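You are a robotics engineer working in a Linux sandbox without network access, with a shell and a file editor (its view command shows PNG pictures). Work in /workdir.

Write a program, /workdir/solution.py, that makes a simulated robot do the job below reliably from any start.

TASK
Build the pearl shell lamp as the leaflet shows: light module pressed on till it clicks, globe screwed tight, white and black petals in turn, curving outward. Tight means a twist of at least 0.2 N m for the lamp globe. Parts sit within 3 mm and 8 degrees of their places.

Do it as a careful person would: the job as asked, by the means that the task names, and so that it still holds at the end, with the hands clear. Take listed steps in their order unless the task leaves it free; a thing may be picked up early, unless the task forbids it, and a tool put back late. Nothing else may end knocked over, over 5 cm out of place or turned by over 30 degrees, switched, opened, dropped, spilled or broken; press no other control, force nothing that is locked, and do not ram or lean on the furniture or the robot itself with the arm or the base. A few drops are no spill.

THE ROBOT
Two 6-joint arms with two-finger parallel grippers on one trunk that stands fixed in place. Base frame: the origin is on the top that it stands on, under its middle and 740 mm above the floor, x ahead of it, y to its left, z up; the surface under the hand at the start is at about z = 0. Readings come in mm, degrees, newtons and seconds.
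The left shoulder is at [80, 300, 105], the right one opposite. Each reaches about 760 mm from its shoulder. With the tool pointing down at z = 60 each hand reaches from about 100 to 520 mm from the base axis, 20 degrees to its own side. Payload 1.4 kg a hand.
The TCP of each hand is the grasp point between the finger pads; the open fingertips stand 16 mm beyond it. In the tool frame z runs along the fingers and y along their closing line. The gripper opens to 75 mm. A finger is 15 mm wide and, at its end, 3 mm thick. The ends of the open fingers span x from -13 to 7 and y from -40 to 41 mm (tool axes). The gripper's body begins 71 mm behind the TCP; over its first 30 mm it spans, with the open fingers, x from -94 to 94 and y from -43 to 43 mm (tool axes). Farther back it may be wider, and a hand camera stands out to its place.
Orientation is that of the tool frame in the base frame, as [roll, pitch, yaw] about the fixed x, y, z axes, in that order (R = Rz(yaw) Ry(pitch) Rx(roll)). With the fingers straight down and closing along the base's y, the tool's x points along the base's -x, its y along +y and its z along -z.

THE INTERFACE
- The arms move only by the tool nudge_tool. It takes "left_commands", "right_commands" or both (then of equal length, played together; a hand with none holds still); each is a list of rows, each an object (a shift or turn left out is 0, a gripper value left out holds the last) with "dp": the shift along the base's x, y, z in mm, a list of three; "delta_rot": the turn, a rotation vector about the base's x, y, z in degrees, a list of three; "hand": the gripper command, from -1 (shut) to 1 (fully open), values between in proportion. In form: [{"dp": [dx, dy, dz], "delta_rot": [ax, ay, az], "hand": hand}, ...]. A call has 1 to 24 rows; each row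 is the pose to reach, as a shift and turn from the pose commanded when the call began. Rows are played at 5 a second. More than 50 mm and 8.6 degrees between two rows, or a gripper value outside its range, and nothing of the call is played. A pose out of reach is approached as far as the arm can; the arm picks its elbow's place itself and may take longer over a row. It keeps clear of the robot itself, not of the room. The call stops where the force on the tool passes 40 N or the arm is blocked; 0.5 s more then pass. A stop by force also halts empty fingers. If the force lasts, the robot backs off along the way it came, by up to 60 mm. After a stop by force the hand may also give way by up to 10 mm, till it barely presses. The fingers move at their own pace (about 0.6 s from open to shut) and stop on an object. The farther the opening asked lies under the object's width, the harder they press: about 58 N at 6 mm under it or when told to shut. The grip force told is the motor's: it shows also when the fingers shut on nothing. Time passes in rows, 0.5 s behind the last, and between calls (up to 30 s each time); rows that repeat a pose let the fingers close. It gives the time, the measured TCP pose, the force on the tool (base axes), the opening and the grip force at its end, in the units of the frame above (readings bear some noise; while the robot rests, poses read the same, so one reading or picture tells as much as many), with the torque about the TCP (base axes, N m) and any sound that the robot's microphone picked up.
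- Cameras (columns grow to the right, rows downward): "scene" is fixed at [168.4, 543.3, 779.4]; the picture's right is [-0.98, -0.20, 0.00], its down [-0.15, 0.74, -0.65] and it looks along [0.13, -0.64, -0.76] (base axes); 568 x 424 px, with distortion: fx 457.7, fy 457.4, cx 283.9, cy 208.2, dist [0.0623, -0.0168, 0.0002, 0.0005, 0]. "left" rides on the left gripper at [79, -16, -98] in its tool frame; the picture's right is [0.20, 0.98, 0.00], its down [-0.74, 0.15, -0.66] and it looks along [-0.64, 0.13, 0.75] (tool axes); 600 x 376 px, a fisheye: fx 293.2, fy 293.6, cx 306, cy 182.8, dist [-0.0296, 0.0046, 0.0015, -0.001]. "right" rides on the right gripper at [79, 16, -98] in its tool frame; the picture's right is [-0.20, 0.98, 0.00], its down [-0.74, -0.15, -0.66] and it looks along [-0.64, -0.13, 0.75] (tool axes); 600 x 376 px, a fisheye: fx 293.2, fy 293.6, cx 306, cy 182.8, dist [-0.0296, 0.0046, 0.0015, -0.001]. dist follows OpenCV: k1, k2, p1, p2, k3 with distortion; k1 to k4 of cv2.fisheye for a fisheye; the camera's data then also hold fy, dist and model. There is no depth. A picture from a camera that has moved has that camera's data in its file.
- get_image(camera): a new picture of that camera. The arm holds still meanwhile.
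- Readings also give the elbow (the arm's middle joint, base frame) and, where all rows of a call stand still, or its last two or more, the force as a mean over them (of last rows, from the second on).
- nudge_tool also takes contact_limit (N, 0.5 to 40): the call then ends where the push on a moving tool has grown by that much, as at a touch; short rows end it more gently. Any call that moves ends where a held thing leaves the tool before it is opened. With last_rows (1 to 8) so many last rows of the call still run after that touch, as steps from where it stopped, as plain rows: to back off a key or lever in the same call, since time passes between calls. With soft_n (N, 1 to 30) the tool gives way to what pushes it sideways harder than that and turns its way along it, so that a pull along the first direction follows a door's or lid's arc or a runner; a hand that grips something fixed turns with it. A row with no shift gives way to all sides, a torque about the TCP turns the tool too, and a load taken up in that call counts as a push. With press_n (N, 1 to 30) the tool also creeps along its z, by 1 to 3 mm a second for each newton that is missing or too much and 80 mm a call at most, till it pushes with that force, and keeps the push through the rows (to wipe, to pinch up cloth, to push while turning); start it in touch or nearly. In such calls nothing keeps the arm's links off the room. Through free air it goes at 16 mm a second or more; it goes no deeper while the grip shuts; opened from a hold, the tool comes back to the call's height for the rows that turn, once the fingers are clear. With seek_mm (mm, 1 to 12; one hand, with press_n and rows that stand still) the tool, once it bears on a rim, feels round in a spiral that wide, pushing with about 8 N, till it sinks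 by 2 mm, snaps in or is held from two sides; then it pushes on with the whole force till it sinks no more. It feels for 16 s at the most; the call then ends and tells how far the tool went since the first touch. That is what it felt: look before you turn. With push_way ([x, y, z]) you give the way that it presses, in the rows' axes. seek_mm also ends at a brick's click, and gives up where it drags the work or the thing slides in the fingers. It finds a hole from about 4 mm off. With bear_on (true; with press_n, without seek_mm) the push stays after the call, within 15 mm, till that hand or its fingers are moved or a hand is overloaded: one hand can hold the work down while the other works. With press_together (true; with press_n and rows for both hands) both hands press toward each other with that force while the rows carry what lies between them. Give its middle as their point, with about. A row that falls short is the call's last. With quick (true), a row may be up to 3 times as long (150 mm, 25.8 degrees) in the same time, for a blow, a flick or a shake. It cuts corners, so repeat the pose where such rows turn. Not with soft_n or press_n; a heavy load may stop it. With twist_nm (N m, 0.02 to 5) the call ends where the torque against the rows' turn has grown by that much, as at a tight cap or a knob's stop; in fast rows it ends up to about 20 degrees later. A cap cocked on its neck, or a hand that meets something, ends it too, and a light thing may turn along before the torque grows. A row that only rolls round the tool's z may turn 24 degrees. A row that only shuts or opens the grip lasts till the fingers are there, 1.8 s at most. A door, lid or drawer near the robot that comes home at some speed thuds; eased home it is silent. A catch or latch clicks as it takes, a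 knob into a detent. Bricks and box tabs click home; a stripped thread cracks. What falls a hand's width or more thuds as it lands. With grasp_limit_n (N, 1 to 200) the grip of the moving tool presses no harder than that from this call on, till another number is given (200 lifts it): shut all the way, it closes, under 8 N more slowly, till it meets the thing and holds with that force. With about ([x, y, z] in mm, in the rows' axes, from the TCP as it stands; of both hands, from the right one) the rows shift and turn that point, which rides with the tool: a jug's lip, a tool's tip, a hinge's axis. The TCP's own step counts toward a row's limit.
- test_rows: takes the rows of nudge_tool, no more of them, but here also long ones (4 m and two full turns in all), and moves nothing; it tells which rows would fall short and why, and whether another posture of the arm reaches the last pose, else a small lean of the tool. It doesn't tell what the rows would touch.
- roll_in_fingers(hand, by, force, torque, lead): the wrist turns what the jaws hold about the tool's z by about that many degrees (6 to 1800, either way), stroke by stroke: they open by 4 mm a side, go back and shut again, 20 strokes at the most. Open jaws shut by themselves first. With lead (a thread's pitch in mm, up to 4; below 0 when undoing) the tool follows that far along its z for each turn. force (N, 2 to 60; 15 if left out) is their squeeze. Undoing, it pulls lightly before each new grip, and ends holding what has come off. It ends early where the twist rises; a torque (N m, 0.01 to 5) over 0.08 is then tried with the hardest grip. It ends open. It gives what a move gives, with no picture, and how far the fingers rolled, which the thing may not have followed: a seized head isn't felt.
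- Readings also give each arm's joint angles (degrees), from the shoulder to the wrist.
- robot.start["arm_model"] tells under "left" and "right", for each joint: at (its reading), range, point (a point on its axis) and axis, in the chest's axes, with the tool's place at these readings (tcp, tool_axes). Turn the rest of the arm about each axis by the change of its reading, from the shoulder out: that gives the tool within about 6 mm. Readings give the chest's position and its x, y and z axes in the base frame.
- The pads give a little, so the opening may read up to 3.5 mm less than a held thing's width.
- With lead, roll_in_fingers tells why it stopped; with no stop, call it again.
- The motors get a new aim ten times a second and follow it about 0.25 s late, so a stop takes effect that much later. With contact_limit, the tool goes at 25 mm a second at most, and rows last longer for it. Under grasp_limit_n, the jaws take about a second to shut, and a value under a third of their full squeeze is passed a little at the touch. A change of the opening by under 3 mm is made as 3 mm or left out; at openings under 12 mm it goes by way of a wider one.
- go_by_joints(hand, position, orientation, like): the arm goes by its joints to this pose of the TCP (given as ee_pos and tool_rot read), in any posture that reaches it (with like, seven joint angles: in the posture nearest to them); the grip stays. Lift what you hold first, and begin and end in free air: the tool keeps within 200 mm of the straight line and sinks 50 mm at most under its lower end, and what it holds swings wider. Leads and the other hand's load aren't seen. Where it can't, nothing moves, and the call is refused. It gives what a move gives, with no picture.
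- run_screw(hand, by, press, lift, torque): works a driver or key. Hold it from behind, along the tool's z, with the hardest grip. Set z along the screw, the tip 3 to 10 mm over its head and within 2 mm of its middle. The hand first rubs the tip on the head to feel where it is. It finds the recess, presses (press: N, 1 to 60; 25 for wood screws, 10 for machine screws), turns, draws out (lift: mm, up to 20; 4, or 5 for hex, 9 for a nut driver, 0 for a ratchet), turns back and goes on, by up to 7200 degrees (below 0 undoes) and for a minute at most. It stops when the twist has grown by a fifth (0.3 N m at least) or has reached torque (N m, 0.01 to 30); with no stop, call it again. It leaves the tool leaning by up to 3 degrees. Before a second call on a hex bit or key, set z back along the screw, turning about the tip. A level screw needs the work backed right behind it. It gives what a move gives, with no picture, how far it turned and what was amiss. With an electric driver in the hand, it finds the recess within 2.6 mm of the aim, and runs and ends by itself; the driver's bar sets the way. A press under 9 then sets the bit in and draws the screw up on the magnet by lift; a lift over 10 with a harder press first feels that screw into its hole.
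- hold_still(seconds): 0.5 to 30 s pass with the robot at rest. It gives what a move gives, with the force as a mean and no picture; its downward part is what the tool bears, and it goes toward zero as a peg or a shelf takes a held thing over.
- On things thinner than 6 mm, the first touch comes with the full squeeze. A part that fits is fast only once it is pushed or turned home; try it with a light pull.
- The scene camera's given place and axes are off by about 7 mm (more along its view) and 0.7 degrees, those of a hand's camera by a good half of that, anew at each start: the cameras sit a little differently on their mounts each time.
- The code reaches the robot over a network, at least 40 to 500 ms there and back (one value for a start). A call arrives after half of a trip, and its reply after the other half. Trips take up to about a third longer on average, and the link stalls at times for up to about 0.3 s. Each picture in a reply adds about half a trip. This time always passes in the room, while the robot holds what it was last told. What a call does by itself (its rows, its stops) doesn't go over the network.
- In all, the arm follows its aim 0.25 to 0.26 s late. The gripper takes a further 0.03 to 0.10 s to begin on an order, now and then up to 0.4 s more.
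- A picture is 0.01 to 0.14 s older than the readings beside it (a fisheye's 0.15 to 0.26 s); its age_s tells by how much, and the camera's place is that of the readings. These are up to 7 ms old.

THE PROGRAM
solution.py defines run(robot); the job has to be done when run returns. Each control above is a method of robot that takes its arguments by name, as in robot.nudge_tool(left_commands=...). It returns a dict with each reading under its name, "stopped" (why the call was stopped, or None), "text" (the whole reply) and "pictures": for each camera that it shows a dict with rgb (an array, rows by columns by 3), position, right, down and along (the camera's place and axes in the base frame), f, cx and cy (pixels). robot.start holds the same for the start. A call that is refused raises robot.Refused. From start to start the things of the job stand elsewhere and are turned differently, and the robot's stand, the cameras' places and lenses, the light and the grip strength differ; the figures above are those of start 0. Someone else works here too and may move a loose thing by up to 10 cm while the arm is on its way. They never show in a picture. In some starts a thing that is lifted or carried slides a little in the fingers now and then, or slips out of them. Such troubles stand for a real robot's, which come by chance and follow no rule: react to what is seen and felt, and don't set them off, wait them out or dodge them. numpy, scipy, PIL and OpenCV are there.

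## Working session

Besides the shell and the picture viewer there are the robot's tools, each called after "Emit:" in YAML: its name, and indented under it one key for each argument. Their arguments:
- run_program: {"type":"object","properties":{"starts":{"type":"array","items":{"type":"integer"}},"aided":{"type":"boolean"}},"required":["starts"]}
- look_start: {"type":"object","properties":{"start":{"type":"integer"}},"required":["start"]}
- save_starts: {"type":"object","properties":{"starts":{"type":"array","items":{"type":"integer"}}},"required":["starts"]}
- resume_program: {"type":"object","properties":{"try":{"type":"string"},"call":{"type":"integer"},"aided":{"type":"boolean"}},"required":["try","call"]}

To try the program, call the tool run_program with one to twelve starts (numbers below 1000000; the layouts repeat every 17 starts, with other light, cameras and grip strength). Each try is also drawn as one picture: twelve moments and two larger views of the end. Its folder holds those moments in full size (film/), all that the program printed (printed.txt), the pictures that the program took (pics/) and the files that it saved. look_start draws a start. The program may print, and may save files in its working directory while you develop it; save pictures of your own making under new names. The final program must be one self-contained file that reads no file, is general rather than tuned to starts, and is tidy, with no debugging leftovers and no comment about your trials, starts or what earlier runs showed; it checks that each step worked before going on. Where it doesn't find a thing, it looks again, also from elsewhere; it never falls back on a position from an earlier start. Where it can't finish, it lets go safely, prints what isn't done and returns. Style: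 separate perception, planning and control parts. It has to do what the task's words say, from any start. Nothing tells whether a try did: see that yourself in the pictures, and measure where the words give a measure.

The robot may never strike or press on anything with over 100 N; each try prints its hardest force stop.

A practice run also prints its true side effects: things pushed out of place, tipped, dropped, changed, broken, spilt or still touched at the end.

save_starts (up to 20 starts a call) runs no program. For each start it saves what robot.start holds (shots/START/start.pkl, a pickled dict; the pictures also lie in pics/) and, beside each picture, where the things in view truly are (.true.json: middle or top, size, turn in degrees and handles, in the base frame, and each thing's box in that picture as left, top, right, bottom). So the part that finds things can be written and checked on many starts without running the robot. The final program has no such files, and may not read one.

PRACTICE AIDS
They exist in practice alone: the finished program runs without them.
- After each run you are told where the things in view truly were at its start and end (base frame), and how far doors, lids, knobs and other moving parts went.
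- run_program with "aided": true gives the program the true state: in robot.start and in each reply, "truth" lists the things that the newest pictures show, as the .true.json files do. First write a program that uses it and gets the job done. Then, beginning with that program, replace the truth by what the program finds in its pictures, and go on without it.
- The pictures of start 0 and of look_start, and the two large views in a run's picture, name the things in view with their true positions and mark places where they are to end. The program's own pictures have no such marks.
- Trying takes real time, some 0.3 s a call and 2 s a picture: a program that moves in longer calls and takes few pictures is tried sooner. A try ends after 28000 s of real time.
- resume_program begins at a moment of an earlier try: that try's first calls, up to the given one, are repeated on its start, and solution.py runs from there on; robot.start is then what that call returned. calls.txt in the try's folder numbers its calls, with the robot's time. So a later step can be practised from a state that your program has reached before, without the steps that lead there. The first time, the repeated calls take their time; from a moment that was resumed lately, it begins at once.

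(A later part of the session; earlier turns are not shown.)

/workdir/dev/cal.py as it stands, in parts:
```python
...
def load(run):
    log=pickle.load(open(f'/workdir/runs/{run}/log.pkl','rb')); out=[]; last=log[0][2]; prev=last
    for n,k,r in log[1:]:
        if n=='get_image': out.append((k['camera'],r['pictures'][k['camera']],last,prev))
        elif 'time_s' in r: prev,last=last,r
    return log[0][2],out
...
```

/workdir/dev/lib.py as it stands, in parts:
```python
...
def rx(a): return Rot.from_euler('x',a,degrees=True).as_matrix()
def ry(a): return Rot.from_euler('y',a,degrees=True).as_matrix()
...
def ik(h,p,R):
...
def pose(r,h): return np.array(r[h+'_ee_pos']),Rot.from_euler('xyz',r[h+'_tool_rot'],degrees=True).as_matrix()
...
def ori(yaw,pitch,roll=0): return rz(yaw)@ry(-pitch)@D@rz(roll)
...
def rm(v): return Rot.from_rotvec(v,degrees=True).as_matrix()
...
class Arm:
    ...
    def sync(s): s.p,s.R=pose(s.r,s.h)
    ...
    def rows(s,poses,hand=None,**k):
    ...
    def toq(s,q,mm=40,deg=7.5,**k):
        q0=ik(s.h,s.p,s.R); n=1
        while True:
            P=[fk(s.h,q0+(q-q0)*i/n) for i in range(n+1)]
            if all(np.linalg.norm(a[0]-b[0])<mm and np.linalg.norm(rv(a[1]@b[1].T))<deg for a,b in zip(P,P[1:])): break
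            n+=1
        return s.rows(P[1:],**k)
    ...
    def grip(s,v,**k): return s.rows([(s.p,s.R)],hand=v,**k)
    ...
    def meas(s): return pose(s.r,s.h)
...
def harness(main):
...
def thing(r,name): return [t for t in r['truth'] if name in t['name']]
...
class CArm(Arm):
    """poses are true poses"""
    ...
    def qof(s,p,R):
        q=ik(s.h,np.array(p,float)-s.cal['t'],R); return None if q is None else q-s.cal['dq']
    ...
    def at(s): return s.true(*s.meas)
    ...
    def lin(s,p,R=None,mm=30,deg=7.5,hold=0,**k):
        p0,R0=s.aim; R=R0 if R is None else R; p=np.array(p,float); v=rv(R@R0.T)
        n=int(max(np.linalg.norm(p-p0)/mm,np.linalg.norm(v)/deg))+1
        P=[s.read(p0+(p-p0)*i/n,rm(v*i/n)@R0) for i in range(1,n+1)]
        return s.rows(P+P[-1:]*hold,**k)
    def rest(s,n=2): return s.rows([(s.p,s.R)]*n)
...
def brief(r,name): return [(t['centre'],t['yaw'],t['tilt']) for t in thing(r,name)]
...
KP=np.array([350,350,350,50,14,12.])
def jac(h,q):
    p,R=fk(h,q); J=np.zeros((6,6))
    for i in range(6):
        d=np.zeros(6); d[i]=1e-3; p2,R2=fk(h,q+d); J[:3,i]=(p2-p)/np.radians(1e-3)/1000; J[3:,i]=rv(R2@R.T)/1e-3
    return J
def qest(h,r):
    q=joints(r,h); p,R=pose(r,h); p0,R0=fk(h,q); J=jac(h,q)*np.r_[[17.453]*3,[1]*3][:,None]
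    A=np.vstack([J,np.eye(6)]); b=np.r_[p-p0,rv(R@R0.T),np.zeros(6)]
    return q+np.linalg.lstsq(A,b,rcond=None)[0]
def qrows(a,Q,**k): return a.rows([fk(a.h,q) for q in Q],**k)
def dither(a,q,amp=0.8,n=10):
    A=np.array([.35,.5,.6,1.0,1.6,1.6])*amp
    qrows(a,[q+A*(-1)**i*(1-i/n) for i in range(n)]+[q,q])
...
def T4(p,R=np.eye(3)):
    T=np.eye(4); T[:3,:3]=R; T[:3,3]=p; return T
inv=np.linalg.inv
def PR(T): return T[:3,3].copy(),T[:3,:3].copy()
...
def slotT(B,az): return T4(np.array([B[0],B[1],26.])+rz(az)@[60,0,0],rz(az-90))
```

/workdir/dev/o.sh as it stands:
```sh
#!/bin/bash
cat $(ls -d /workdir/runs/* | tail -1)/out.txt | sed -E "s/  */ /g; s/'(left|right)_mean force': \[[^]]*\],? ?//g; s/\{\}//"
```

```bash
cd /workdir; ls -l --time-style=full-iso runs/031*/log.pkl | cut -c30-; cat > solution.py <<'EOF'
import sys; sys.path.insert(0,'/workdir/dev')
from lib import *
def main(robot):
    h='right'; a=Arm(robot,h); p=np.array([300,-60,150.]); R=ori(45,20); q=ik(h,p,R); a.toq(q)
    def show(t,f,n=8):
        E=[]
        for i in range(n): f(i); E.append(np.r_[a.meas[0]-a.p,qest(h,a.r)-ik(h,a.p,a.R)])
        E=np.array(E); print(t,'mean',E.mean(0),'sd',E.std(0)); print('    ',' '.join(str(e[:3].round(1)) for e in E))
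    show('1 row',lambda i:qrows(a,[q]))
    show('6 rows',lambda i:qrows(a,[q]*6))
    def hs(i): a.r=robot.hold_still(seconds=1)
    show('hold',hs,5)
    show('tiny',lambda i:a.rows([(p+[0,0,.01*i],R)]))
    show('small',lambda i:a.rows([(p+[0,0,.2*i],R)]))
    show('dither',lambda i:dither(a,q))
    show('dither.3',lambda i:dither(a,q,.3))
    show('down',lambda i:a.rows([(p+[0,0,z],R) for z in (20,20,15,10,5,2,0,0,0)]))
    show('slow',lambda i:a.rows([(p+[0,0,z],R) for z in (10,10,10,9,8,7,6,5,4,3,2,1,0,0,0)]))
    print(a.r['text'])
run=harness(main)
EOF
```

```text
544 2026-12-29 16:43:40.649925102 +0000 runs/031_start30/log.pkl
430 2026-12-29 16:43:24.527107357 +0000 runs/031_start49/log.pkl
644 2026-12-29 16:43:30.312689678 +0000 runs/031_start7/log.pkl
```

Emit:
run_program:
  starts: [30]
  aided: true

```text
start 30: the program ran to its end; ended at 164 s after 70 calls; force stops 0; side effects: none; picture: runs/032_start30/film.png
truly, at the start (base frame, mm): lamp base middle [305.0, 54.0, 31.0], turned 174.0 degrees; lamp battery middle [284.0, 215.0, 20.0], turned 153.0 degrees; white shell petal middle [224.0, 383.0, 10.0], turned -22.0 degrees; white shell petal middle [424.0, 452.0, 10.0], turned -48.0 degrees; white shell petal middle [402.0, 309.0, 10.0], turned 171.0 degrees; black shell petal middle [461.0, -212.0, 10.0], turned 29.0 degrees; black shell petal middle [319.0, -314.0, 10.0], turned -163.0 degrees; black shell petal middle [317.0, -126.0, 10.0], turned -12.0 degrees; light module middle [199.0, -139.0, 12.0], turned 4.0 degrees; lamp globe middle [127.0, 92.0, 29.0], turned 127.0 degrees; leaflet middle [632.0, 174.0, 133.0], turned -86.0 degrees; polished half shell middle [670.0, -350.0, 6.0], turned -90.0 degrees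; polished half shell middle [610.0, -500.0, 6.0], turned -20.0 degrees
truly, at the end (base frame, mm): lamp base middle [305.0, 54.0, 31.0], turned 174.0 degrees; lamp battery middle [284.0, 215.0, 20.0], turned 153.0 degrees; white shell petal middle [224.0, 383.0, 10.0], turned -22.0 degrees; white shell petal middle [424.0, 452.0, 10.0], turned -48.0 degrees; white shell petal middle [402.0, 309.0, 10.0], turned 171.0 degrees; black shell petal middle [461.0, -212.0, 10.0], turned 29.0 degrees; black shell petal middle [319.0, -314.0, 10.0], turned -163.0 degrees; black shell petal middle [317.0, -126.0, 10.0], turned -12.0 degrees; light module middle [199.0, -139.0, 12.0], turned 4.0 degrees; lamp globe middle [127.0, 92.0, 29.0], turned 127.0 degrees; leaflet middle [632.0, 174.0, 133.0], turned -86.0 degrees
```

```bash
cd /workdir; bash dev/o.sh | cut -c1-250 | head -40
```

```text
1 row mean [-3.14 -0.36 -0.5 0.16 -0.06 0.1 0.48 -0.36 -0.07] sd [0.05 0.05 0. 0. 0.02 0.02 0.01 0. 0. ]
 [-3.1 -0.3 -0.5] [-3.1 -0.3 -0.5] [-3.1 -0.3 -0.5] [-3.1 -0.4 -0.5] [-3.1 -0.4 -0.5] [-3.2 -0.4 -0.5] [-3.2 -0.4 -0.5] [-3.2 -0.4 -0.5]
6 rows mean [-3.13 -0.4 -0.35 0.18 -0.11 0.12 0.46 -0.3 -0.02] sd [0.04 0. 0.05 0. 0. 0.01 0. 0.01 0.02]
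 [-3.2 -0.4 -0.4] [-3.2 -0.4 -0.4] [-3.1 -0.4 -0.4] [-3.1 -0.4 -0.4] [-3.1 -0.4 -0.3] [-3.1 -0.4 -0.3] [-3.1 -0.4 -0.3] [-3.1 -0.4 -0.3]
hold mean [-3.06 -0.4 -0.18 0.18 -0.14 0.12 0.45 -0.3 -0.01] sd [0.05 0. 0.04 0. 0. 0.01 0. 0. 0. ]
 [-3.1 -0.4 -0.2] [-3.1 -0.4 -0.2] [-3.1 -0.4 -0.2] [-3. -0.4 -0.2] [-3. -0.4 -0.1]
tiny mean [-3. -0.32 -0.13 0.18 -0.13 0.11 0.43 -0.3 -0.01] sd [0. 0.04 0.02 0. 0. 0. 0.01 0. 0. ]
 [-3. -0.4 -0.1] [-3. -0.4 -0.1] [-3. -0.3 -0.1] [-3. -0.3 -0.1] [-3. -0.3 -0.1] [-3. -0.3 -0.2] [-3. -0.3 -0.2] [-3. -0.3 -0.2]
small mean [-1.75 -0.28 -0.27 0.03 -0.07 0.1 0.24 -0.3 -0.01] sd [0.69 0.36 0.27 0.08 0.06 0.09 0.1 0. 0.01]
 [-2.5 -0.7 -0.2] [-2.5 -0.7 -0.4] [-2.6 -0.5 -0.5] [-1.8 0.2 0.2] [-1.7 0.3 0.1] [-1.2 -0.1 -0.3] [-0.9 -0.3 -0.6] [-0.8 -0.4 -0.5]
dither mean [-0.14 -0.26 0.26 0.06 0.01 -0.08 0.14 0.17 0.08] sd [0.38 0.64 0.32 0.07 0.11 0.15 0.06 0.08 0.06]
 [-0.4 -0.1 0.5] [ 0. -1. -0.1] [-0.3 -0.5 0.2] [ 0.3 -1. 0.7] [-0.8 0.1 -0.2] [0.4 0.3 0.6] [-0.4 -0.8 0. ] [0.1 0.9 0.4]
dither.3 mean [-0.24 0.05 -0.4 0.1 0.09 -0.03 0.07 0.16 0.11] sd [0.49 0.44 0.87 0.02 0.04 0.2 0.07 0.02 0.02]
 [-0.7 -0.4 -1.3] [0.1 0.2 0.4] [0.4 0.4 0.7] [-0.1 0.4 0.1] [-0.7 -0.6 -1.4] [-1.1 -0.5 -1.7] [0.2 0.4 0.2] [ 0. 0.5 -0.2]
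down mean [-1.06 -0.91 -0.37 0.06 0.28 -0.32 0.67 0.12 0.1 ] sd [0.48 0.43 0.57 0.07 0.1 0.19 0.13 0.01 0.02]
 [-1.3 -0.3 0.1] [-0.6 -1.2 -1.1] [-0.5 -1. -0.7] [-0.7 -0.1 0.2] [-2. -1.2 -0.1] [-1.1 -1.1 0.4] [-0.8 -1. -0.6] [-1.5 -1.4 -1.2]
slow mean [-0.6 -0.58 0.01 0.05 0.33 -0.45 0.67 0.12 0.08] sd [0.26 0.49 0.47 0.06 0.03 0.11 0.09 0. 0.01]
 [-0.7 0.3 0.7] [-0.4 -0.9 -0.3] [-0.6 -1.1 0.1] [-0.3 -0.3 0.3] [-0.6 -0.1 -0.1] [-0.6 -1.1 0.5] [-0.4 -0.4 -0.2] [-1.2 -1. -0.9]
time_s: 164.3
left_ee_pos: [399.4, 296.8, 122.0]
left_tool_rot: [-179.5, 0.4, -179.5]
left_ft_force: [0.2, -0.9, -0.3]
left_mean force: [-0.12, 0.26, 0.44]
left_moment: [0.04, -0.01, -0.02]
left_finger_gap: 75.0
left_finger_force: 0.1
left_joint angles: [0.2, 24.6, 0.0, 75.2, 79.8, 89.5, 0.7]
left_elbow: [190.0, 299.1, 344.9]
right_ee_pos: [298.8, -61.0, 149.1]
right_tool_rot: [-179.9, 19.3, -135.0]
right_ft_force: [4.9, 3.6, 1.9]
right_mean force: [3.59, 3.91, 2.3]
right_moment: [-0.07, 0.04, -0.01]
right_finger_gap: 75.0
right_finger_force: 0.0
right_joint angles: [45.1, 6.2, 0.0, 92.3, 62.2, 90.1, 0.1]
right_elbow: [93.9, -266.0, 366.9]
right joints allow a turn about the tool's z of: [120.0, -120.0]
chest position: [0.1, -0.1, 105.3]
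chest axes: [[1.0, 0.0, 0.0], [0.0, 1.0, 0.0], [0.0, 0.0, 1.0]]
```

```bash
cd /workdir
cat > solution.py <<'EOF'
import sys; sys.path.insert(0,'/workdir/dev')
from lib import *
def main(robot):
    b=CArm(robot,'right'); B=np.array([301,53,0.]); Z=np.array([0,0,1.])
    S=slotT(B,-128)
    def near(r,p): return min(thing(r,'petal'),key=lambda t:np.linalg.norm(np.array(t['centre'])-p))
    def T(tag=''):
        t=near(b.r,S[:3,3]); c=(inv(S)@np.r_[t['centre'],1])[:3]-[0,13.5,49]; L=inv(S)@T4(*b.at)@inv(G)
        print(tag,c.round(1)[2],L[:3,3].round(1),end=' | '); return t
    def to(a,O):
        q=a.qof(*PR(O@G)); a.toq(q); dither(a,q,.6)
        for i in range(6):
            N=T4(*a.at); e=O[:3,3]-(N@inv(G))[:3,3]
            if np.linalg.norm(e)<.7: break
            J=jac(a.h,q); J=J[:3]*1000+np.cross(J[3:].T,O[:3,3]-N[:3,3]).T
            q=q+np.r_[np.degrees(np.linalg.solve(J[:,:3],e)),0,0,0]*.8; qrows(a,[q,q])
        print(i,end=' ')
        return q-a.qof(*PR(O@G))
    b.grip(-1,grasp_limit_n=200); b.rest(); b.sync(); q=qest('right',b.r); dither(b,q,.4)
    G=inv(S)@T4(*b.at); T('in'); print()
    for n,off in enumerate([(2,0),(0,-2),(-2,-2),(-3,0),(2,1.5),(2,-2),(-2,1.5),(0,-3),(0,0),(-3,-3),(1,1),(-1,-1)]):
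        b.lin(b.at[0]+25*Z,mm=5,hold=1)
        def P(x,y,z,k=1): return S@T4([off[0]+x,off[1]+y,14+z],rx(-12*k)@ry(6*k))
        bias=to(b,P(-3,-2,4)); T(off)
        def Q(w,F):
            O=P(*w); q=b.qof(*PR(O@G)); F=S[:3,:3]@F; W=np.r_[F,np.cross((O[:3,3]-(O@G)[:3,3])/1000,F)]
            return q+bias+np.degrees(jac(b.h,q).T@W/KP)
        def path(q1,n,hold=0):
            q0=path.q; path.q=q1; qrows(b,[q0+(q1-q0)*min(1,(i+1)/n) for i in range(n+hold)])
        path.q=ik(b.h,b.p,b.R)
        path(Q((-3,-2,-1.5),[0,0,0]),5,1); T('down')
        path(Q((-3,2,-2),[0,6,-3]),8,1); T('out')
        path(Q((-3,2,-2),[0,1,-3]),3,0); T('ease')
        path(Q((3,2,-3),[3,1,-3]),8,1); T('side')
        path(Q((1,1,-5,0),[0,0,-3]),6,0); T('up')
        path(Q((0,0,-14,0),[0,0,-3]),6,1); t=T('home'); print(t['tilt'],brief(b.r,'lamp base'))
run=harness(main)
EOF
```

```text
(no output)
```

Emit:
resume_program:
  try: "027_start30"
  call: 290
  aided: true

```text
start 30: the program ran to its end; ended at 904 s after 174 calls; force stops 0; side effects: petal white1 is still touched; picture: runs/033_start30/film.png
truly, at the start (base frame, mm): lamp base middle [305.0, 54.0, 31.0], turned 174.0 degrees; lamp battery middle [284.0, 215.0, 20.0], turned 153.0 degrees; white shell petal middle [224.0, 383.0, 10.0], turned -22.0 degrees; white shell petal middle [424.0, 452.0, 10.0], turned -48.0 degrees; white shell petal middle [402.0, 309.0, 10.0], turned 171.0 degrees; black shell petal middle [461.0, -212.0, 10.0], turned 29.0 degrees; black shell petal middle [319.0, -314.0, 10.0], turned -163.0 degrees; black shell petal middle [317.0, -126.0, 10.0], turned -12.0 degrees; light module middle [199.0, -139.0, 12.0], turned 4.0 degrees; lamp globe middle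 [127.0, 92.0, 29.0], turned 127.0 degrees; leaflet middle [632.0, 174.0, 133.0], turned -86.0 degrees; polished half shell middle [670.0, -350.0, 6.0], turned -90.0 degrees; polished half shell middle [610.0, -500.0, 6.0], turned -20.0 degrees
truly, at the end (base frame, mm): lamp base middle [301.0, 54.0, 31.0], turned 172.0 degrees; white shell petal middle [257.0, -5.0, 78.0], turned 142.0 degrees; white shell petal middle [424.0, 452.0, 10.0], turned -48.0 degrees; white shell petal middle [402.0, 309.0, 10.0], turned 171.0 degrees; black shell petal middle [461.0, -212.0, 10.0], turned 29.0 degrees; black shell petal middle [317.0, -126.0, 10.0], turned -12.0 degrees; lamp globe middle [301.0, 54.0, 83.0], turned 146.0 degrees; leaflet middle [632.0, 174.0, 133.0], turned -86.0 degrees
```

```bash
cd /workdir; bash dev/o.sh | cut -c1-280
```

```text
in 0.0 [0. 0. 0.] | 
5 (2, 0) 14.0 [-1.9 -1.2 18.1] | down 9.0 [-1.9 -0.4 12.3] | out 6.0 [1.1 0.9 9.5] | ease 7.0 [ 0.8 0.7 10.7] | side 7.0 [ 3.7 0.6 10.4] | up 8.0 [0.7 0.6 8.2] | home 1.0 [0.3 0.9 0.7] | 1 [([301.0, 53.0, 31.0], 172.0, 0)]
4 (0, -2) 15.0 [-2.8 -3.8 18.6] | down 11.0 [-3.9 -3.4 14.5] | out 10.0 [-1.1 -2.4 13.4] | ease 10.0 [-2. -2.1 13.8] | side 10.0 [ 4.2 -1.8 13.3] | up 14.0 [ 0.6 -3.8 13.2] | home 14.0 [ 0.2 -4. 9.2] | 1 [([301.0, 53.0, 31.0], 172.0, 0)]
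5 (-2, -2) 15.0 [-4.8 -4. 18.7] | down 11.0 [-5.3 -4.5 14.5] | out 10.0 [-2.9 -2.4 13.4] | ease 10.0 [-3.3 -2.4 13.8] | side 10.0 [ 4.4 -1.9 13.2] | up 14.0 [ 0.3 -3.9 13.2] | home 14.0 [-0.7 -4.4 9.3] | 1 [([301.0, 53.0, 31.0], 172.0, 0)]
5 (-3, 0) 15.0 [-5.4 -2.5 18.1] | down 11.0 [-4.8 -1.6 13.8] | out 9.0 [-3.2 0.2 11.9] | ease 10.0 [-4.6 -0.2 12.7] | side 8.0 [ 3.7 0.5 11.3] | up 10.0 [-0.6 -0.4 9.8] | home 2.0 [-1.3 0.5 1.2] | 1 [([301.0, 53.0, 31.0], 172.0, 0)]
5 (2, 1.5) 15.0 [-1.6 -0.4 18.1] | down 10.0 [-0.9 0.2 12.9] | out 8.0 [ 1.8 1.2 10.1] | ease 7.0 [ 1. 1. 10.7] | side 7.0 [ 3.6 0.7 10.1] | up 8.0 [1.1 0.5 8.1] | home 0.0 [ 1.1 1. -0.4] | 1 [([301.0, 53.0, 31.0], 172.0, 0)]
5 (2, -2) 14.0 [-0.9 -3.2 17.4] | down 11.0 [-0.9 -4.8 14.7] | out 11.0 [ 0.7 -3.6 13. ] | ease 11.0 [-0. -4.2 13.6] | side 11.0 [ 6.4 -4.1 13. ] | up 14.0 [ 3.1 -5.9 12.8] | home 14.0 [ 2.8 -6.9 10.6] | 2 [([301.0, 53.0, 31.0], 172.0, 0)]
5 (-2, 1.5) 15.0 [-4.7 0.2 18.2] | down 11.0 [-6.4 2.2 14.2] | out 11.0 [-3.7 3.2 12.6] | ease 11.0 [-4.2 2.7 13.1] | side 11.0 [-2. 2.5 12.7] | up 14.0 [-1.9 -0.1 12.4] | home 14.0 [-2.9 -0.8 8.2] | 2 [([301.0, 53.0, 31.0], 172.0, 0)]
5 (0, -3) 14.0 [-3.2 -4.3 17.9] | down 11.0 [-2.8 -4. 13.8] | out 11.0 [-0.8 -3. 12.2] | ease 11.0 [-3. -3.6 12.8] | side 11.0 [ 0.7 -3.9 12.6] | up 14.0 [-2.4 -5.2 12.3] | home 14.0 [-2.8 -5.4 9. ] | 2 [([301.0, 53.0, 31.0], 172.0, 0)]
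2 (0, 0) 14.0 [-2.4 -1.9 17.9] | down 11.0 [-2. -1. 13.8] | out 8.0 [ 0.7 0.9 10.5] | ease 9.0 [-0.7 0.4 11.6] | side 9.0 [ 3. 0.2 11.2] | up 9.0 [ 0.6 -0.3 8. ] | home 3.0 [-0.1 0.6 1.8] | 1 [([301.0, 53.0, 31.0], 172.0, 0)]
4 (-3, -3) 16.0 [-5.9 -5.1 18.6] | down 11.0 [-6.8 -3. 13.1] | out 10.0 [-4.4 -1.5 12.2] | ease 10.0 [-6.2 -2.1 12.4] | side 10.0 [-0.6 -1.6 12. ] | up 14.0 [-3.9 -2.6 11.7] | home 14.0 [-4.5 -2.3 7.3] | 1 [([301.0, 53.0, 31.0], 172.0, 0)]
5 (1, 1) 15.0 [-1.7 -1. 18.2] | down 9.0 [-1.5 -0.2 11.9] | out 8.0 [ 0.6 0.4 10.2] | ease 8.0 [ 0.4 0.5 11. ] | side 9.0 [ 3.4 0.6 11.2] | up 10.0 [1. 0.3 8.5] | home 3.0 [0.4 0.6 0.8] | 1 [([301.0, 53.0, 31.0], 172.0, 0)]
5 (-1, -1) 15.0 [-3.5 -2.8 18. ] | down 10.0 [-5.9 -0.4 12.2] | out 10.0 [-4.2 1. 11.5] | ease 10.0 [-4. 0.7 11.9] | side 9.0 [ 3.3 0.7 11.3] | up 10.0 [-0.3 -0.6 9.1] | home 3.0 [-1.4 0.4 1.8] | 1 [([301.0, 54.0, 31.0], 172.0, 0)]
```

```bash
cd /workdir; cat > solution.py <<'EOF'
import sys; sys.path.insert(0,'/workdir/dev')
from lib import *
def main(robot):
    b=CArm(robot,'right'); B=np.array([301,53,0.]); Z=np.array([0,0,1.])
    S=slotT(B,-128); A=np.array([.35,.5,.6,1.0,1.6,1.6])
    def near(r,p): return min(thing(r,'petal'),key=lambda t:np.linalg.norm(np.array(t['centre'])-p))
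    def T(tag=''):
        t=near(b.r,S[:3,3]); c=(inv(S)@np.r_[t['centre'],1])[:3]-[0,13.5,49]; L=inv(S)@T4(*b.at)@inv(G)
        print(tag,c.round(1)[2],L[:3,3].round(1),end=' | '); return t
    def to(a,O):
        q=a.qof(*PR(O@G)); a.toq(q); dither(a,q,.6)
        return 0*q
    b.grip(-1,grasp_limit_n=200); b.rest(); b.sync(); q=qest('right',b.r); dither(b,q,.4)
    G=inv(S)@T4(*b.at); T('in'); print()
    for lean,amp,dz,off in [(12,0,-1.5,(0,-2)),(12,.25,-1.5,(0,-2)),(12,.5,-1.5,(0,-2)),(12,.25,-.5,(0,-2)),(20,0,-1.5,(0,-2)),(20,.25,-1.5,(0,-2)),(20,.5,-1.5,(0,-2)),(-12,0,-1.5,(0,2)),(-12,.25,-1.5,(0,2)),(-18,.25,-1.5,(0,2)),(-18,0,-1.5,(0,2))]:
        b.lin(b.at[0]+25*Z,mm=5,hold=1); s=np.sign(lean)
        def P(x,y,z,k=1): return S@T4([off[0]+x,off[1]+y*s,14+z],rx(-lean*k)@ry(6*k))
        bias=to(b,P(-3,-2,4)); print(lean,amp,dz,end=' ')
        def Q(w,F):
            O=P(*w); q=b.qof(*PR(O@G)); F=S[:3,:3]@(np.array(F)*[1,s,1]); W=np.r_[F,np.cross((O[:3,3]-(O@G)[:3,3])/1000,F)]
            return q+bias+np.degrees(jac(b.h,q).T@W/KP)
        def path(q1,n,hold=0):
            q0=path.q; path.q=q1; qrows(b,[q0+(q1-q0)*min(1,(i+1)/n)+A*amp*(-1)**i*min(1,(n+hold-1-i)/2) for i in range(n+hold)])
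        path.q=ik(b.h,b.p,b.R)
        path(Q((-3,-2,dz),[0,0,0]),5,1); T('down')
        for F in (0,3,6,9): path(Q((-3,2,dz),[0,F,0]),4,3); T(F)
        path(Q((-3,2,dz),[0,2,-2]),3,0)
        path(Q((3,2,-3),[3,2,-2]),8,1); T('side')
        path(Q((1,1,-5,0),[0,0,-3]),8,0)
        path(Q((0,0,-14,0),[0,0,-3]),6,1); t=T('home'); print(t['tilt'],brief(b.r,'lamp base')[0][:2])
run=harness(main)
EOF
```

```text
(no output)
```

Emit:
resume_program:
  try: "027_start30"
  call: 290
  aided: true

```text
start 30: the program ran to its end; ended at 878 s after 135 calls; force stops 0; side effects: petal white1 is still touched; picture: runs/034_start30/film.png
truly, at the start (base frame, mm): lamp base middle [305.0, 54.0, 31.0], turned 174.0 degrees; lamp battery middle [284.0, 215.0, 20.0], turned 153.0 degrees; white shell petal middle [224.0, 383.0, 10.0], turned -22.0 degrees; white shell petal middle [424.0, 452.0, 10.0], turned -48.0 degrees; white shell petal middle [402.0, 309.0, 10.0], turned 171.0 degrees; black shell petal middle [461.0, -212.0, 10.0], turned 29.0 degrees; black shell petal middle [319.0, -314.0, 10.0], turned -163.0 degrees; black shell petal middle [317.0, -126.0, 10.0], turned -12.0 degrees; light module middle [199.0, -139.0, 12.0], turned 4.0 degrees; lamp globe middle [127.0, 92.0, 29.0], turned 127.0 degrees; leaflet middle [632.0, 174.0, 133.0], turned -86.0 degrees; polished half shell middle [670.0, -350.0, 6.0], turned -90.0 degrees; polished half shell middle [610.0, -500.0, 6.0], turned -20.0 degrees
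truly, at the end (base frame, mm): lamp base middle [302.0, 54.0, 31.0], turned 172.0 degrees; white shell petal middle [259.0, 4.0, 89.0], turned 144.0 degrees; white shell petal middle [424.0, 452.0, 10.0], turned -48.0 degrees; white shell petal middle [402.0, 309.0, 10.0], turned 171.0 degrees; black shell petal middle [461.0, -212.0, 10.0], turned 29.0 degrees; black shell petal middle [317.0, -126.0, 10.0], turned -12.0 degrees; lamp globe middle [302.0, 54.0, 83.0], turned 146.0 degrees; leaflet middle [632.0, 174.0, 133.0], turned -86.0 degrees
```

```bash
cd /workdir; bash dev/o.sh | cut -c1-280
```

```text
in 0.0 [0. 0. 0.] | 
12 0 -1.5 down 9.0 [-2.5 -1.4 12.6] | 0 9.0 [-2.3 -1.2 12.8] | 3 9.0 [-1.5 -0.5 12. ] | 6 7.0 [-1.4 0.5 9.7] | 9 6.0 [-1.4 0.4 8.7] | side 5.0 [3.3 0. 8.2] | home 0.0 [ 0.1 0.5 -0.8] | 1 ([301.0, 53.0, 31.0], 172.0)
12 0.25 -1.5 down 11.0 [-2.8 -3.2 13.8] | 0 11.0 [-2.7 -3.5 14.3] | 3 11.0 [-2.6 -3.2 13.8] | 6 11.0 [-1.9 -2.6 13.5] | 9 10.0 [-2.1 -2. 13. ] | side 11.0 [ 2. -3. 13.3] | home 14.0 [-2.1 -6.8 7.8] | 2 ([301.0, 53.0, 31.0], 172.0)
12 0.5 -1.5 down 11.0 [-2.5 -2.8 14. ] | 0 11.0 [-2. -2.8 14.1] | 3 10.0 [-1.8 -2.3 13.7] | 6 10.0 [-2. -1.9 13. ] | 9 10.0 [-2.2 -1.3 12.6] | side 10.0 [ 1.6 -2.6 12.8] | home 14.0 [-1.9 -6.3 7.7] | 2 ([301.0, 53.0, 31.0], 172.0)
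12 0.25 -0.5 down 11.0 [-2.5 -2.8 13.5] | 0 11.0 [-0.4 -3.2 14. ] | 3 11.0 [-0.2 -2.6 13.6] | 6 10.0 [-1.7 -1.9 13.3] | 9 10.0 [-2. -1.6 12.5] | side 10.0 [ 2.3 -2.6 12.4] | home 13.0 [-1.7 -5.6 7.5] | 2 ([302.0, 54.0, 31.0], 172.0)
20 0 -1.5 down 5.0 [-3.3 -2.3 11.4] | 0 5.0 [-1.3 -1.9 12. ] | 3 4.0 [-0.3 -1.2 10.7] | 6 3.0 [-0.9 -0.7 9.7] | 9 3.0 [-1.9 -0.7 9.3] | side 3.0 [ 2.5 -0.8 9.1] | home 0.0 [ 0. 0. -1.4] | 1 ([302.0, 54.0, 31.0], 172.0)
20 0.25 -1.5 down 6.0 [-3.1 -2.3 11.6] | 0 4.0 [-2.3 -1.7 10.9] | 3 4.0 [-1.5 -1. 10.5] | 6 3.0 [-1.6 -1.2 9.4] | 9 3.0 [-0.4 -0.3 9.2] | side 3.0 [ 2.6 -1.1 9. ] | home 0.0 [-0.4 0.3 -1.5] | 1 ([302.0, 54.0, 31.0], 172.0)
20 0.5 -1.5 down 4.0 [-2.2 -1.9 10.2] | 0 4.0 [-1.5 -1.7 10.6] | 3 4.0 [-1.4 -1.3 10.3] | 6 4.0 [-1.1 -0.5 10. ] | 9 4.0 [-1.7 -0.5 9.9] | side 3.0 [ 2.8 -1.2 8.7] | home 0.0 [-0.4 0.2 -1.3] | 1 ([302.0, 54.0, 31.0], 172.0)
-12 0 -1.5 down 16.0 [-2. 3.7 13.6] | 0 16.0 [-2.6 2.9 13.5] | 3 16.0 [-3. 2.3 13.6] | 6 16.0 [ -0.9 -11.3 14.6] | 9 19.0 [ -2. -17.7 16.9] | side 16.0 [ 5.4 -12. 13.1] | home 13.0 [ 2.3 -12.2 10.4] | 5 ([302.0, 54.0, 31.0], 172.0)
-12 0.25 -1.5 down 16.0 [-1.4 4.9 13.5] | 0 16.0 [-1.9 4.1 13.5] | 3 16.0 [-2.3 3.1 13.9] | 6 17.0 [ 0. -12.7 15.6] | 9 17.0 [ -2.5 -18.7 16. ] | side 16.0 [ 3.7 -11.5 13. ] | home 14.0 [ 0.8 -11.4 10.4] | 5 ([302.0, 54.0, 31.0], 172.0)
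-18 0.25 -1.5 down 16.0 [-1.7 5.1 14. ] | 0 16.0 [-2.1 4.6 13.7] | 3 16.0 [-2.8 3.6 13.7] | 6 16.0 [-3. 2.6 14. ] | 9 19.0 [ -3.4 -20.7 17.3] | side 16.0 [ 3.4 -13.7 13.4] | home 14.0 [ 1. -9.8 9.5] | 4 ([302.0, 54.0, 31.0], 172.0)
-18 0 -1.5 down 16.0 [-0.9 4.4 14.1] | 0 16.0 [-1.7 3.9 14.1] | 3 16.0 [-2. 3.2 14.3] | 6 16.0 [-3.1 -4.5 14.3] | 9 18.0 [ -4.2 -19.9 16.3] | side 16.0 [ 1.4 -11.8 13.3] | home 14.0 [-0.4 -9.7 10.1] | 4 ([302.0, 54.0, 31.0], 172.0)
```

```bash
cd /workdir; cat > dev/stiff3.py <<'EOF'
from lib import *
import sys
np.set_printoptions(precision=2,suppress=True,linewidth=200)
for run in sys.argv[1:]:
    log=pickle.load(open(f'/workdir/runs/{run}/log.pkl','rb')); h='right'
    p,R=pose(log[0][2],h); X=[];Y=[]
    for n,k,r in log[1:]:
        if n!='nudge_tool' or h+'_commands' not in k: continue
        row=k[h+'_commands'][-1]; p=p+row['dp']; R=rm(row['delta_rot'])@R
        if r['stopped']: p,R=pose(r,h); continue
        q=qest(h,r); X.append(ik(h,p,R)-q); Y.append(-jac(h,q).T@np.r_[r[h+'_ft_force'],r[h+'_moment']])
    X=np.radians(X);Y=np.array(Y); print(run,len(X))
    for j in range(6):
        a=np.polyfit(Y[:,j],X[:,j],1); b=np.polyfit(X[:,j],Y[:,j],1); print(j,round(1/a[0],1),round(b[0],1),'off',np.degrees(a[1]).round(2),'res deg',np.degrees(np.std(X[:,j]-np.polyval(a,Y[:,j]))).round(2),'range',np.degrees([X[:,j].min(),X[:,j].max()]),Y[:,j].std().round(2))
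EOF
cd dev; python stiff3.py 034_start30 033_start30 031_start49 031_start7
```

```text
034_start30 135
0 740.8 69.1 off 0.08 res deg 0.16 range [-0.27  0.53] 0.68
1 474.0 234.9 off -0.35 res deg 0.22 range [-0.76  0.94] 1.78
2 683.6 166.7 off 0.17 res deg 0.28 range [-0.56  1.11] 1.89
3 184.5 6.1 off 0.51 res deg 1.32 range [-3.33  3.28] 0.78
4 17.7 12.1 off 0.11 res deg 0.74 range [-4.38  1.67] 0.34
5 34.3 9.2 off 0.27 res deg 0.47 range [-0.88  1.54] 0.17
033_start30 174
0 508.4 83.1 off 0.19 res deg 0.16 range [-0.32  0.76] 0.64
1 393.5 202.4 off -0.29 res deg 0.21 range [-0.82  0.89] 1.45
2 595.3 165.7 off -0.06 res deg 0.25 range [-0.93  0.8 ] 1.59
3 596.2 2.1 off 0.43 res deg 1.08 range [-2.44  3.35] 0.67
4 21.5 11.8 off 0.06 res deg 0.82 range [-4.45  1.85] 0.34
5 36.3 8.7 off 0.29 res deg 0.42 range [-0.86  1.54] 0.15
031_start49 53
0 295.1 27.2 off -0.02 res deg 0.15 range [-0.41  0.29] 0.25
1 235.2 72.2 off 0.04 res deg 0.23 range [-0.58  0.52] 0.63
2 -3114.1 -21.7 off -0.11 res deg 0.21 range [-0.53  0.47] 0.97
3 -384.0 -10.4 off 0.0 res deg 0.53 range [-1.    1.18] 0.6
4 -33.5 -4.9 off -0.0 res deg 0.4 range [-0.8   0.76] 0.1
5 19.1 4.6 off 0.07 res deg 0.43 range [-1.4   1.37] 0.08
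031_start7 53
0 756.6 19.8 off -0.07 res deg 0.13 range [-0.4   0.23] 0.28
1 162.7 84.0 off 0.05 res deg 0.23 range [-0.49  0.73] 0.67
2 -4506.6 -17.0 off 0.03 res deg 0.22 range [-0.47  0.71] 1.06
3 -219.0 -15.2 off -0.16 res deg 0.62 range [-1.56  1.3 ] 0.64
4 -30.4 -8.4 off -0.06 res deg 0.32 range [-0.78  0.59] 0.11
5 19.3 4.9 off -0.07 res deg 0.49 range [-1.5   1.13] 0.1
```

```bash
cd /workdir
cat > solution.py <<'EOF'
import sys; sys.path.insert(0,'/workdir/dev')
from lib import *
K=np.array([350,350,350,18,14,12.])
def main(robot):
    b=CArm(robot,'right'); B=np.array([301,53,0.]); Z=np.array([0,0,1.])
    S=slotT(B,-128); A=np.array([.35,.5,.6,1.0,1.6,1.6])
    def near(r,p): return min(thing(r,'petal'),key=lambda t:np.linalg.norm(np.array(t['centre'])-p))
    def T(tag=''):
        t=near(b.r,S[:3,3]); c=(inv(S)@np.r_[t['centre'],1])[:3]-[0,13.5,49]; L=inv(S)@T4(*b.at)@inv(G)
        print(tag,c.round(1)[2],L[:3,3].round(1),end=' | '); return t
    def to(a,O):
        q=a.qof(*PR(O@G)); a.toq(q); dither(a,q,.6)
        return 0*q
    b.grip(-1,grasp_limit_n=200); b.rest(); b.sync(); q=qest('right',b.r); dither(b,q,.4)
    G=inv(S)@T4(*b.at); T('in'); print()
    for lean,off in [(15,(0,0)),(15,(0,2)),(15,(2,2)),(15,(-2,2)),(15,(0,3.5)),(15,(2,-1)),(15,(-2,-1)),(15,(0,5)),(10,(0,2)),(10,(2,3)),(10,(-2,0)),(10,(0,4))]:
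        b.lin(b.at[0]+25*Z,mm=5,hold=1)
        def P(x,y,z,k=1): return S@T4([off[0]+x,off[1]+y,14+z],rx(lean*k)@ry(6*k))
        bias=to(b,P(-5.5,2,4)); print(lean,off,end=' ')
        def Q(w,F):
            O=P(*w); q=b.qof(*PR(O@G)); F=S[:3,:3]@np.array(F); W=np.r_[F,np.cross((O[:3,3]-(O@G)[:3,3])/1000,F)]
            return q+bias+np.degrees(jac(b.h,q).T@W/K)
        def path(q1,n,hold=0,amp=0):
            q0=path.q; path.q=q1; qrows(b,[q0+(q1-q0)*min(1,(i+1)/n)+A*amp*(-1)**i*min(1,(n+hold-1-i)/2) for i in range(n+hold)])
        path.q=ik(b.h,b.p,b.R)
        path(Q((-5.5,2,-2.5),[0,0,0]),5,1); T('down')
        path(Q((-5.5,-1,-3),[0,-1.2,-1]),3,0); T('load')
        path(Q((3,-2,-4),[2.5,-1.2,-1]),10,1); T('side')
        path(Q((-1,-2,-5),[-1,-1,-1]),5,0); T('back')
        path(Q((3,-2,-5),[2.5,-1,-1]),5,0); T('side')
        path(Q((1,0,-7,0),[0,0,-1]),8,0); T('up')
        path(Q((0,0,-14,0),[0,0,-1]),6,1); t=T('home'); print(t['tilt'],brief(b.r,'lamp base')[0][0][:2])
run=harness(main)
EOF
```

```text
(no output)
```

Emit:
resume_program:
  try: "027_start30"
  call: 290
  aided: true

```text
start 30: the program ran to its end; ended at 844 s after 123 calls; force stops 0; side effects: petal white1 is still touched; picture: runs/035_start30/film.png
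truly, at the start (base frame, mm): lamp base middle [305.0, 54.0, 31.0], turned 174.0 degrees; lamp battery middle [284.0, 215.0, 20.0], turned 153.0 degrees; white shell petal middle [224.0, 383.0, 10.0], turned -22.0 degrees; white shell petal middle [424.0, 452.0, 10.0], turned -48.0 degrees; white shell petal middle [402.0, 309.0, 10.0], turned 171.0 degrees; black shell petal middle [461.0, -212.0, 10.0], turned 29.0 degrees; black shell petal middle [319.0, -314.0, 10.0], turned -163.0 degrees; black shell petal middle [317.0, -126.0, 10.0], turned -12.0 degrees; light module middle [199.0, -139.0, 12.0], turned 4.0 degrees; lamp globe middle [127.0, 92.0, 29.0], turned 127.0 degrees; leaflet middle [632.0, 174.0, 133.0], turned -86.0 degrees; polished half shell middle [670.0, -350.0, 6.0], turned -90.0 degrees; polished half shell middle [610.0, -500.0, 6.0], turned -20.0 degrees
truly, at the end (base frame, mm): lamp base middle [302.0, 54.0, 31.0], turned 172.0 degrees; white shell petal middle [258.0, -9.0, 89.0], turned 142.0 degrees; white shell petal middle [424.0, 452.0, 10.0], turned -48.0 degrees; white shell petal middle [402.0, 309.0, 10.0], turned 171.0 degrees; black shell petal middle [461.0, -212.0, 10.0], turned 29.0 degrees; black shell petal middle [319.0, -314.0, 10.0], turned -163.0 degrees; black shell petal middle [317.0, -126.0, 10.0], turned -12.0 degrees; lamp globe middle [302.0, 54.0, 83.0], turned 146.0 degrees; leaflet middle [632.0, 174.0, 133.0], turned -86.0 degrees
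```

```bash
cd /workdir; bash dev/o.sh | cut -c1-280
```

```text
in 0.0 [0. 0. 0.] | 
15 (0, 0) down 16.0 [-4.5 2. 14.3] | load 15.0 [-4.6 0.5 13.7] | side 15.0 [-0.2 -0.1 12.9] | back 15.0 [-4.5 -0.6 13. ] | side 15.0 [-0.5 -0.4 12.8] | up 14.0 [-3.3 -0.7 12. ] | home 14.0 [-3.9 -1.5 8.2] | 2 [301.0, 53.0]
15 (0, 2) down 16.0 [-4.8 2.8 14.2] | load 16.0 [-5. 2. 14.1] | side 15.0 [ 1.2 0.2 12.5] | back 15.0 [-3.7 -0.2 13.1] | side 15.0 [ 1. -0.4 12.4] | up 14.0 [-2.2 -0.2 12.4] | home 14.0 [-2.8 -1.3 8.1] | 2 [301.0, 53.0]
15 (2, 2) down 16.0 [-3. 3.6 14.4] | load 16.0 [-3.6 1.5 14. ] | side 16.0 [ 0.7 0.7 13.7] | back 11.0 [-1.3 0.3 10.1] | side 12.0 [3.1 0.4 9.9] | up 6.0 [1.1 0.8 6.4] | home 1.0 [0.7 0.7 0.5] | 2 [301.0, 53.0]
15 (-2, 2) down 16.0 [-5.4 2.7 14. ] | load 16.0 [-5.9 1.2 13.8] | side 15.0 [-0.1 -0.1 12.2] | back 15.0 [-4.7 -0.3 12.6] | side 15.0 [-1.2 -0.5 12.1] | up 14.0 [-3. -0.6 12.1] | home 14.0 [-4.1 -1.6 8.2] | 2 [301.0, 53.0]
15 (0, 3.5) down 16.0 [-5.3 5.1 14.1] | load 16.0 [-5.9 4. 14. ] | side 16.0 [-1.6 3.5 13.6] | back 16.0 [-6.2 3.5 14. ] | side 16.0 [-1.8 3.1 13.9] | up 14.0 [-5. 2.7 12.1] | home 14.0 [-5.3 2.1 8.1] | 3 [302.0, 53.0]
15 (2, -1) down 15.0 [-3.2 1.2 13.1] | load 15.0 [-3.3 -0.4 12.7] | side 14.0 [ 1.5 -0.5 12.4] | back 15.0 [-3.1 -1. 12.7] | side 14.0 [-0.3 -1.3 11.8] | up 14.0 [-1.7 -1.6 11.5] | home 14.0 [-2.3 -2. 7.4] | 3 [302.0, 53.0]
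15 (-2, -1) down 15.0 [-7.3 1.1 13.6] | load 15.0 [-7.8 -0.1 12.9] | side 15.0 [-3.2 -0.6 12.5] | back 15.0 [-7.6 -1.1 12.5] | side 15.0 [-2.9 -1.4 12.3] | up 14.0 [-5.8 -1.5 11.7] | home 14.0 [-6.5 -2.2 7.7] | 2 [302.0, 54.0]
15 (0, 5) down 16.0 [-4.9 6.5 14.2] | load 16.0 [-5.3 5.2 13.9] | side 16.0 [-1. 4.7 13.7] | back 16.0 [-5.6 4.2 13.7] | side 16.0 [-1.7 4. 13.4] | up 14.0 [-4.3 4. 12.1] | home 14.0 [-5. 3. 7.9] | 2 [302.0, 54.0]
10 (0, 2) down 16.0 [-5.4 3.3 13.9] | load 16.0 [-5.3 1.9 13.5] | side 16.0 [-1.5 0.9 13. ] | back 16.0 [-5.8 0.2 13.5] | side 14.0 [-0.5 -0.5 11.9] | up 14.0 [-3.4 -1. 11.6] | home 13.0 [-3.7 -1.6 8. ] | 3 [302.0, 54.0]
10 (2, 3) down 16.0 [-3.2 4.1 13.7] | load 16.0 [-3.4 2.7 13.6] | side 16.0 [ 0.8 1.8 13.2] | back 16.0 [-3.4 1.2 13.8] | side 16.0 [ 0.7 0.7 13. ] | up 14.0 [-2.4 0.4 12.3] | home 13.0 [-2.4 0. 7.7] | 3 [302.0, 54.0]
10 (-2, 0) down 16.0 [-7.7 1.4 13.4] | load 16.0 [-8.2 0.4 13. ] | side 15.0 [-3.4 -1.1 12. ] | back 15.0 [-7.2 -1.3 12.6] | side 15.0 [-3.7 -1.9 12. ] | up 14.0 [-6. -2. 11.2] | home 14.0 [-6.4 -1.9 7.4] | 3 [302.0, 54.0]
10 (0, 4) down 16.0 [-5.2 5.4 13.3] | load 16.0 [-5.9 4.1 12.9] | side 16.0 [-1.9 3.5 13.2] | back 16.0 [-6. 3.2 13.2] | side 16.0 [-2.1 2.7 12.9] | up 14.0 [-5. 2.5 11.6] | home 14.0 [-5.4 1.9 7.3] | 3 [302.0, 54.0]
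```

```bash
cd /workdir; cat > solution.py <<'EOF'
import sys; sys.path.insert(0,'/workdir/dev')
from lib import *
K=np.array([350,350,350,18,14,12.])
def main(robot):
    b=CArm(robot,'right'); B=np.array([301,53,0.]); Z=np.array([0,0,1.])
    S=slotT(B,-128); A=np.array([.35,.5,.6,1.0,1.6,1.6])
    def near(r,p): return min(thing(r,'petal'),key=lambda t:np.linalg.norm(np.array(t['centre'])-p))
    def kin(): return (inv(S)@T4(*b.at)@inv(G))[:3,3]
    def T(tag=''):
        t=near(b.r,S[:3,3]); c=(inv(S)@np.r_[t['centre'],1])[:3]-[0,13.5,49]
        print(tag,int(c[2]),kin().round(1),end='|'); return t
    def to(a,O):
        q=a.qof(*PR(O@G)); a.toq(q); dither(a,q,.6)
        return 0*q
    b.grip(-1,grasp_limit_n=200); b.rest(); b.sync(); q=qest('right',b.r); dither(b,q,.4)
    G=inv(S)@T4(*b.at); T('in'); print()
    for amp,off in [(a,o) for a in (.3,0) for o in [(0,0),(0,2),(2,2),(-2,2),(0,3.5),(2,-1),(-2,-1)]]:
        b.lin(b.at[0]+25*Z,mm=5,hold=1); off=np.r_[off,0]
        def P(p,k=1): return S@T4(p,rx(15*k)@ry(7*k))
        bias=to(b,P(off+[-3,2,18])); print(amp,off[:2],end=' ')
        def Q(p,F,k=1):
            O=P(p,k); q=b.qof(*PR(O@G)); F=S[:3,:3]@np.array(F); W=np.r_[F,np.cross((O[:3,3]-(O@G)[:3,3])/1000,F)]
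            return q+bias+np.degrees(jac(b.h,q).T@W/K)
        def path(q1,n,hold=0,amp=0):
            q0=path.q; path.q=q1; qrows(b,[q0+(q1-q0)*min(1,(i+1)/n)+A*amp*(-1)**i*min(1,(n+hold-1-i)/2) for i in range(n+hold)])
        path.q=ik(b.h,b.p,b.R)
        path(Q(off+[-3,2,12],[0,0,0]),5,1); T('down'); p0=kin(); Fx=0; Fy=-1.5
        for i in range(10):
            p=kin(); 
            if p[2]<11: break
            path(Q(p+[1.5*(i>0),-1.5,0]+Z*(min(p[2]-1.5,12)-p[2]),[Fx,Fy,-1.5]),2,4,amp); T()
            if kin()[0]-p[0]<1: Fx+=1.2
            if kin()[0]>off[0]+7: Fx=-1
            Fx=min(Fx,6)
        p=kin()*[1,1,0]
        path(Q(p+7*Z,[0,0,-1],0),8,0,amp)
        path(Q(p,[0,0,-1],0),6,1,amp); t=T('HOME'); print(t['tilt'],brief(b.r,'lamp base')[0][0][:2])
run=harness(main)
EOF
```

```text
(no output)
```

Emit:
resume_program:
  try: "027_start30"
  call: 290
  aided: true

```text
start 30: the program ran to its end; ended at 942 s after 167 calls; force stops 0; side effects: petal white1 is still touched; picture: runs/036_start30/film.png
truly, at the start (base frame, mm): lamp base middle [305.0, 54.0, 31.0], turned 174.0 degrees; lamp battery middle [284.0, 215.0, 20.0], turned 153.0 degrees; white shell petal middle [224.0, 383.0, 10.0], turned -22.0 degrees; white shell petal middle [424.0, 452.0, 10.0], turned -48.0 degrees; white shell petal middle [402.0, 309.0, 10.0], turned 171.0 degrees; black shell petal middle [461.0, -212.0, 10.0], turned 29.0 degrees; black shell petal middle [319.0, -314.0, 10.0], turned -163.0 degrees; black shell petal middle [317.0, -126.0, 10.0], turned -12.0 degrees; light module middle [199.0, -139.0, 12.0], turned 4.0 degrees; lamp globe middle [127.0, 92.0, 29.0], turned 127.0 degrees; leaflet middle [632.0, 174.0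, 133.0], turned -86.0 degrees; polished half shell middle [670.0, -350.0, 6.0], turned -90.0 degrees; polished half shell middle [610.0, -500.0, 6.0], turned -20.0 degrees
truly, at the end (base frame, mm): lamp base middle [302.0, 54.0, 31.0], turned 172.0 degrees; white shell petal middle [256.0, -3.0, 76.0], turned 142.0 degrees; white shell petal middle [424.0, 452.0, 10.0], turned -48.0 degrees; white shell petal middle [402.0, 309.0, 10.0], turned 171.0 degrees; black shell petal middle [461.0, -212.0, 10.0], turned 29.0 degrees; black shell petal middle [319.0, -314.0, 10.0], turned -163.0 degrees; black shell petal middle [317.0, -126.0, 10.0], turned -12.0 degrees; lamp globe middle [302.0, 54.0, 83.0], turned 146.0 degrees; leaflet middle [632.0, 174.0, 133.0], turned -86.0 degrees
```

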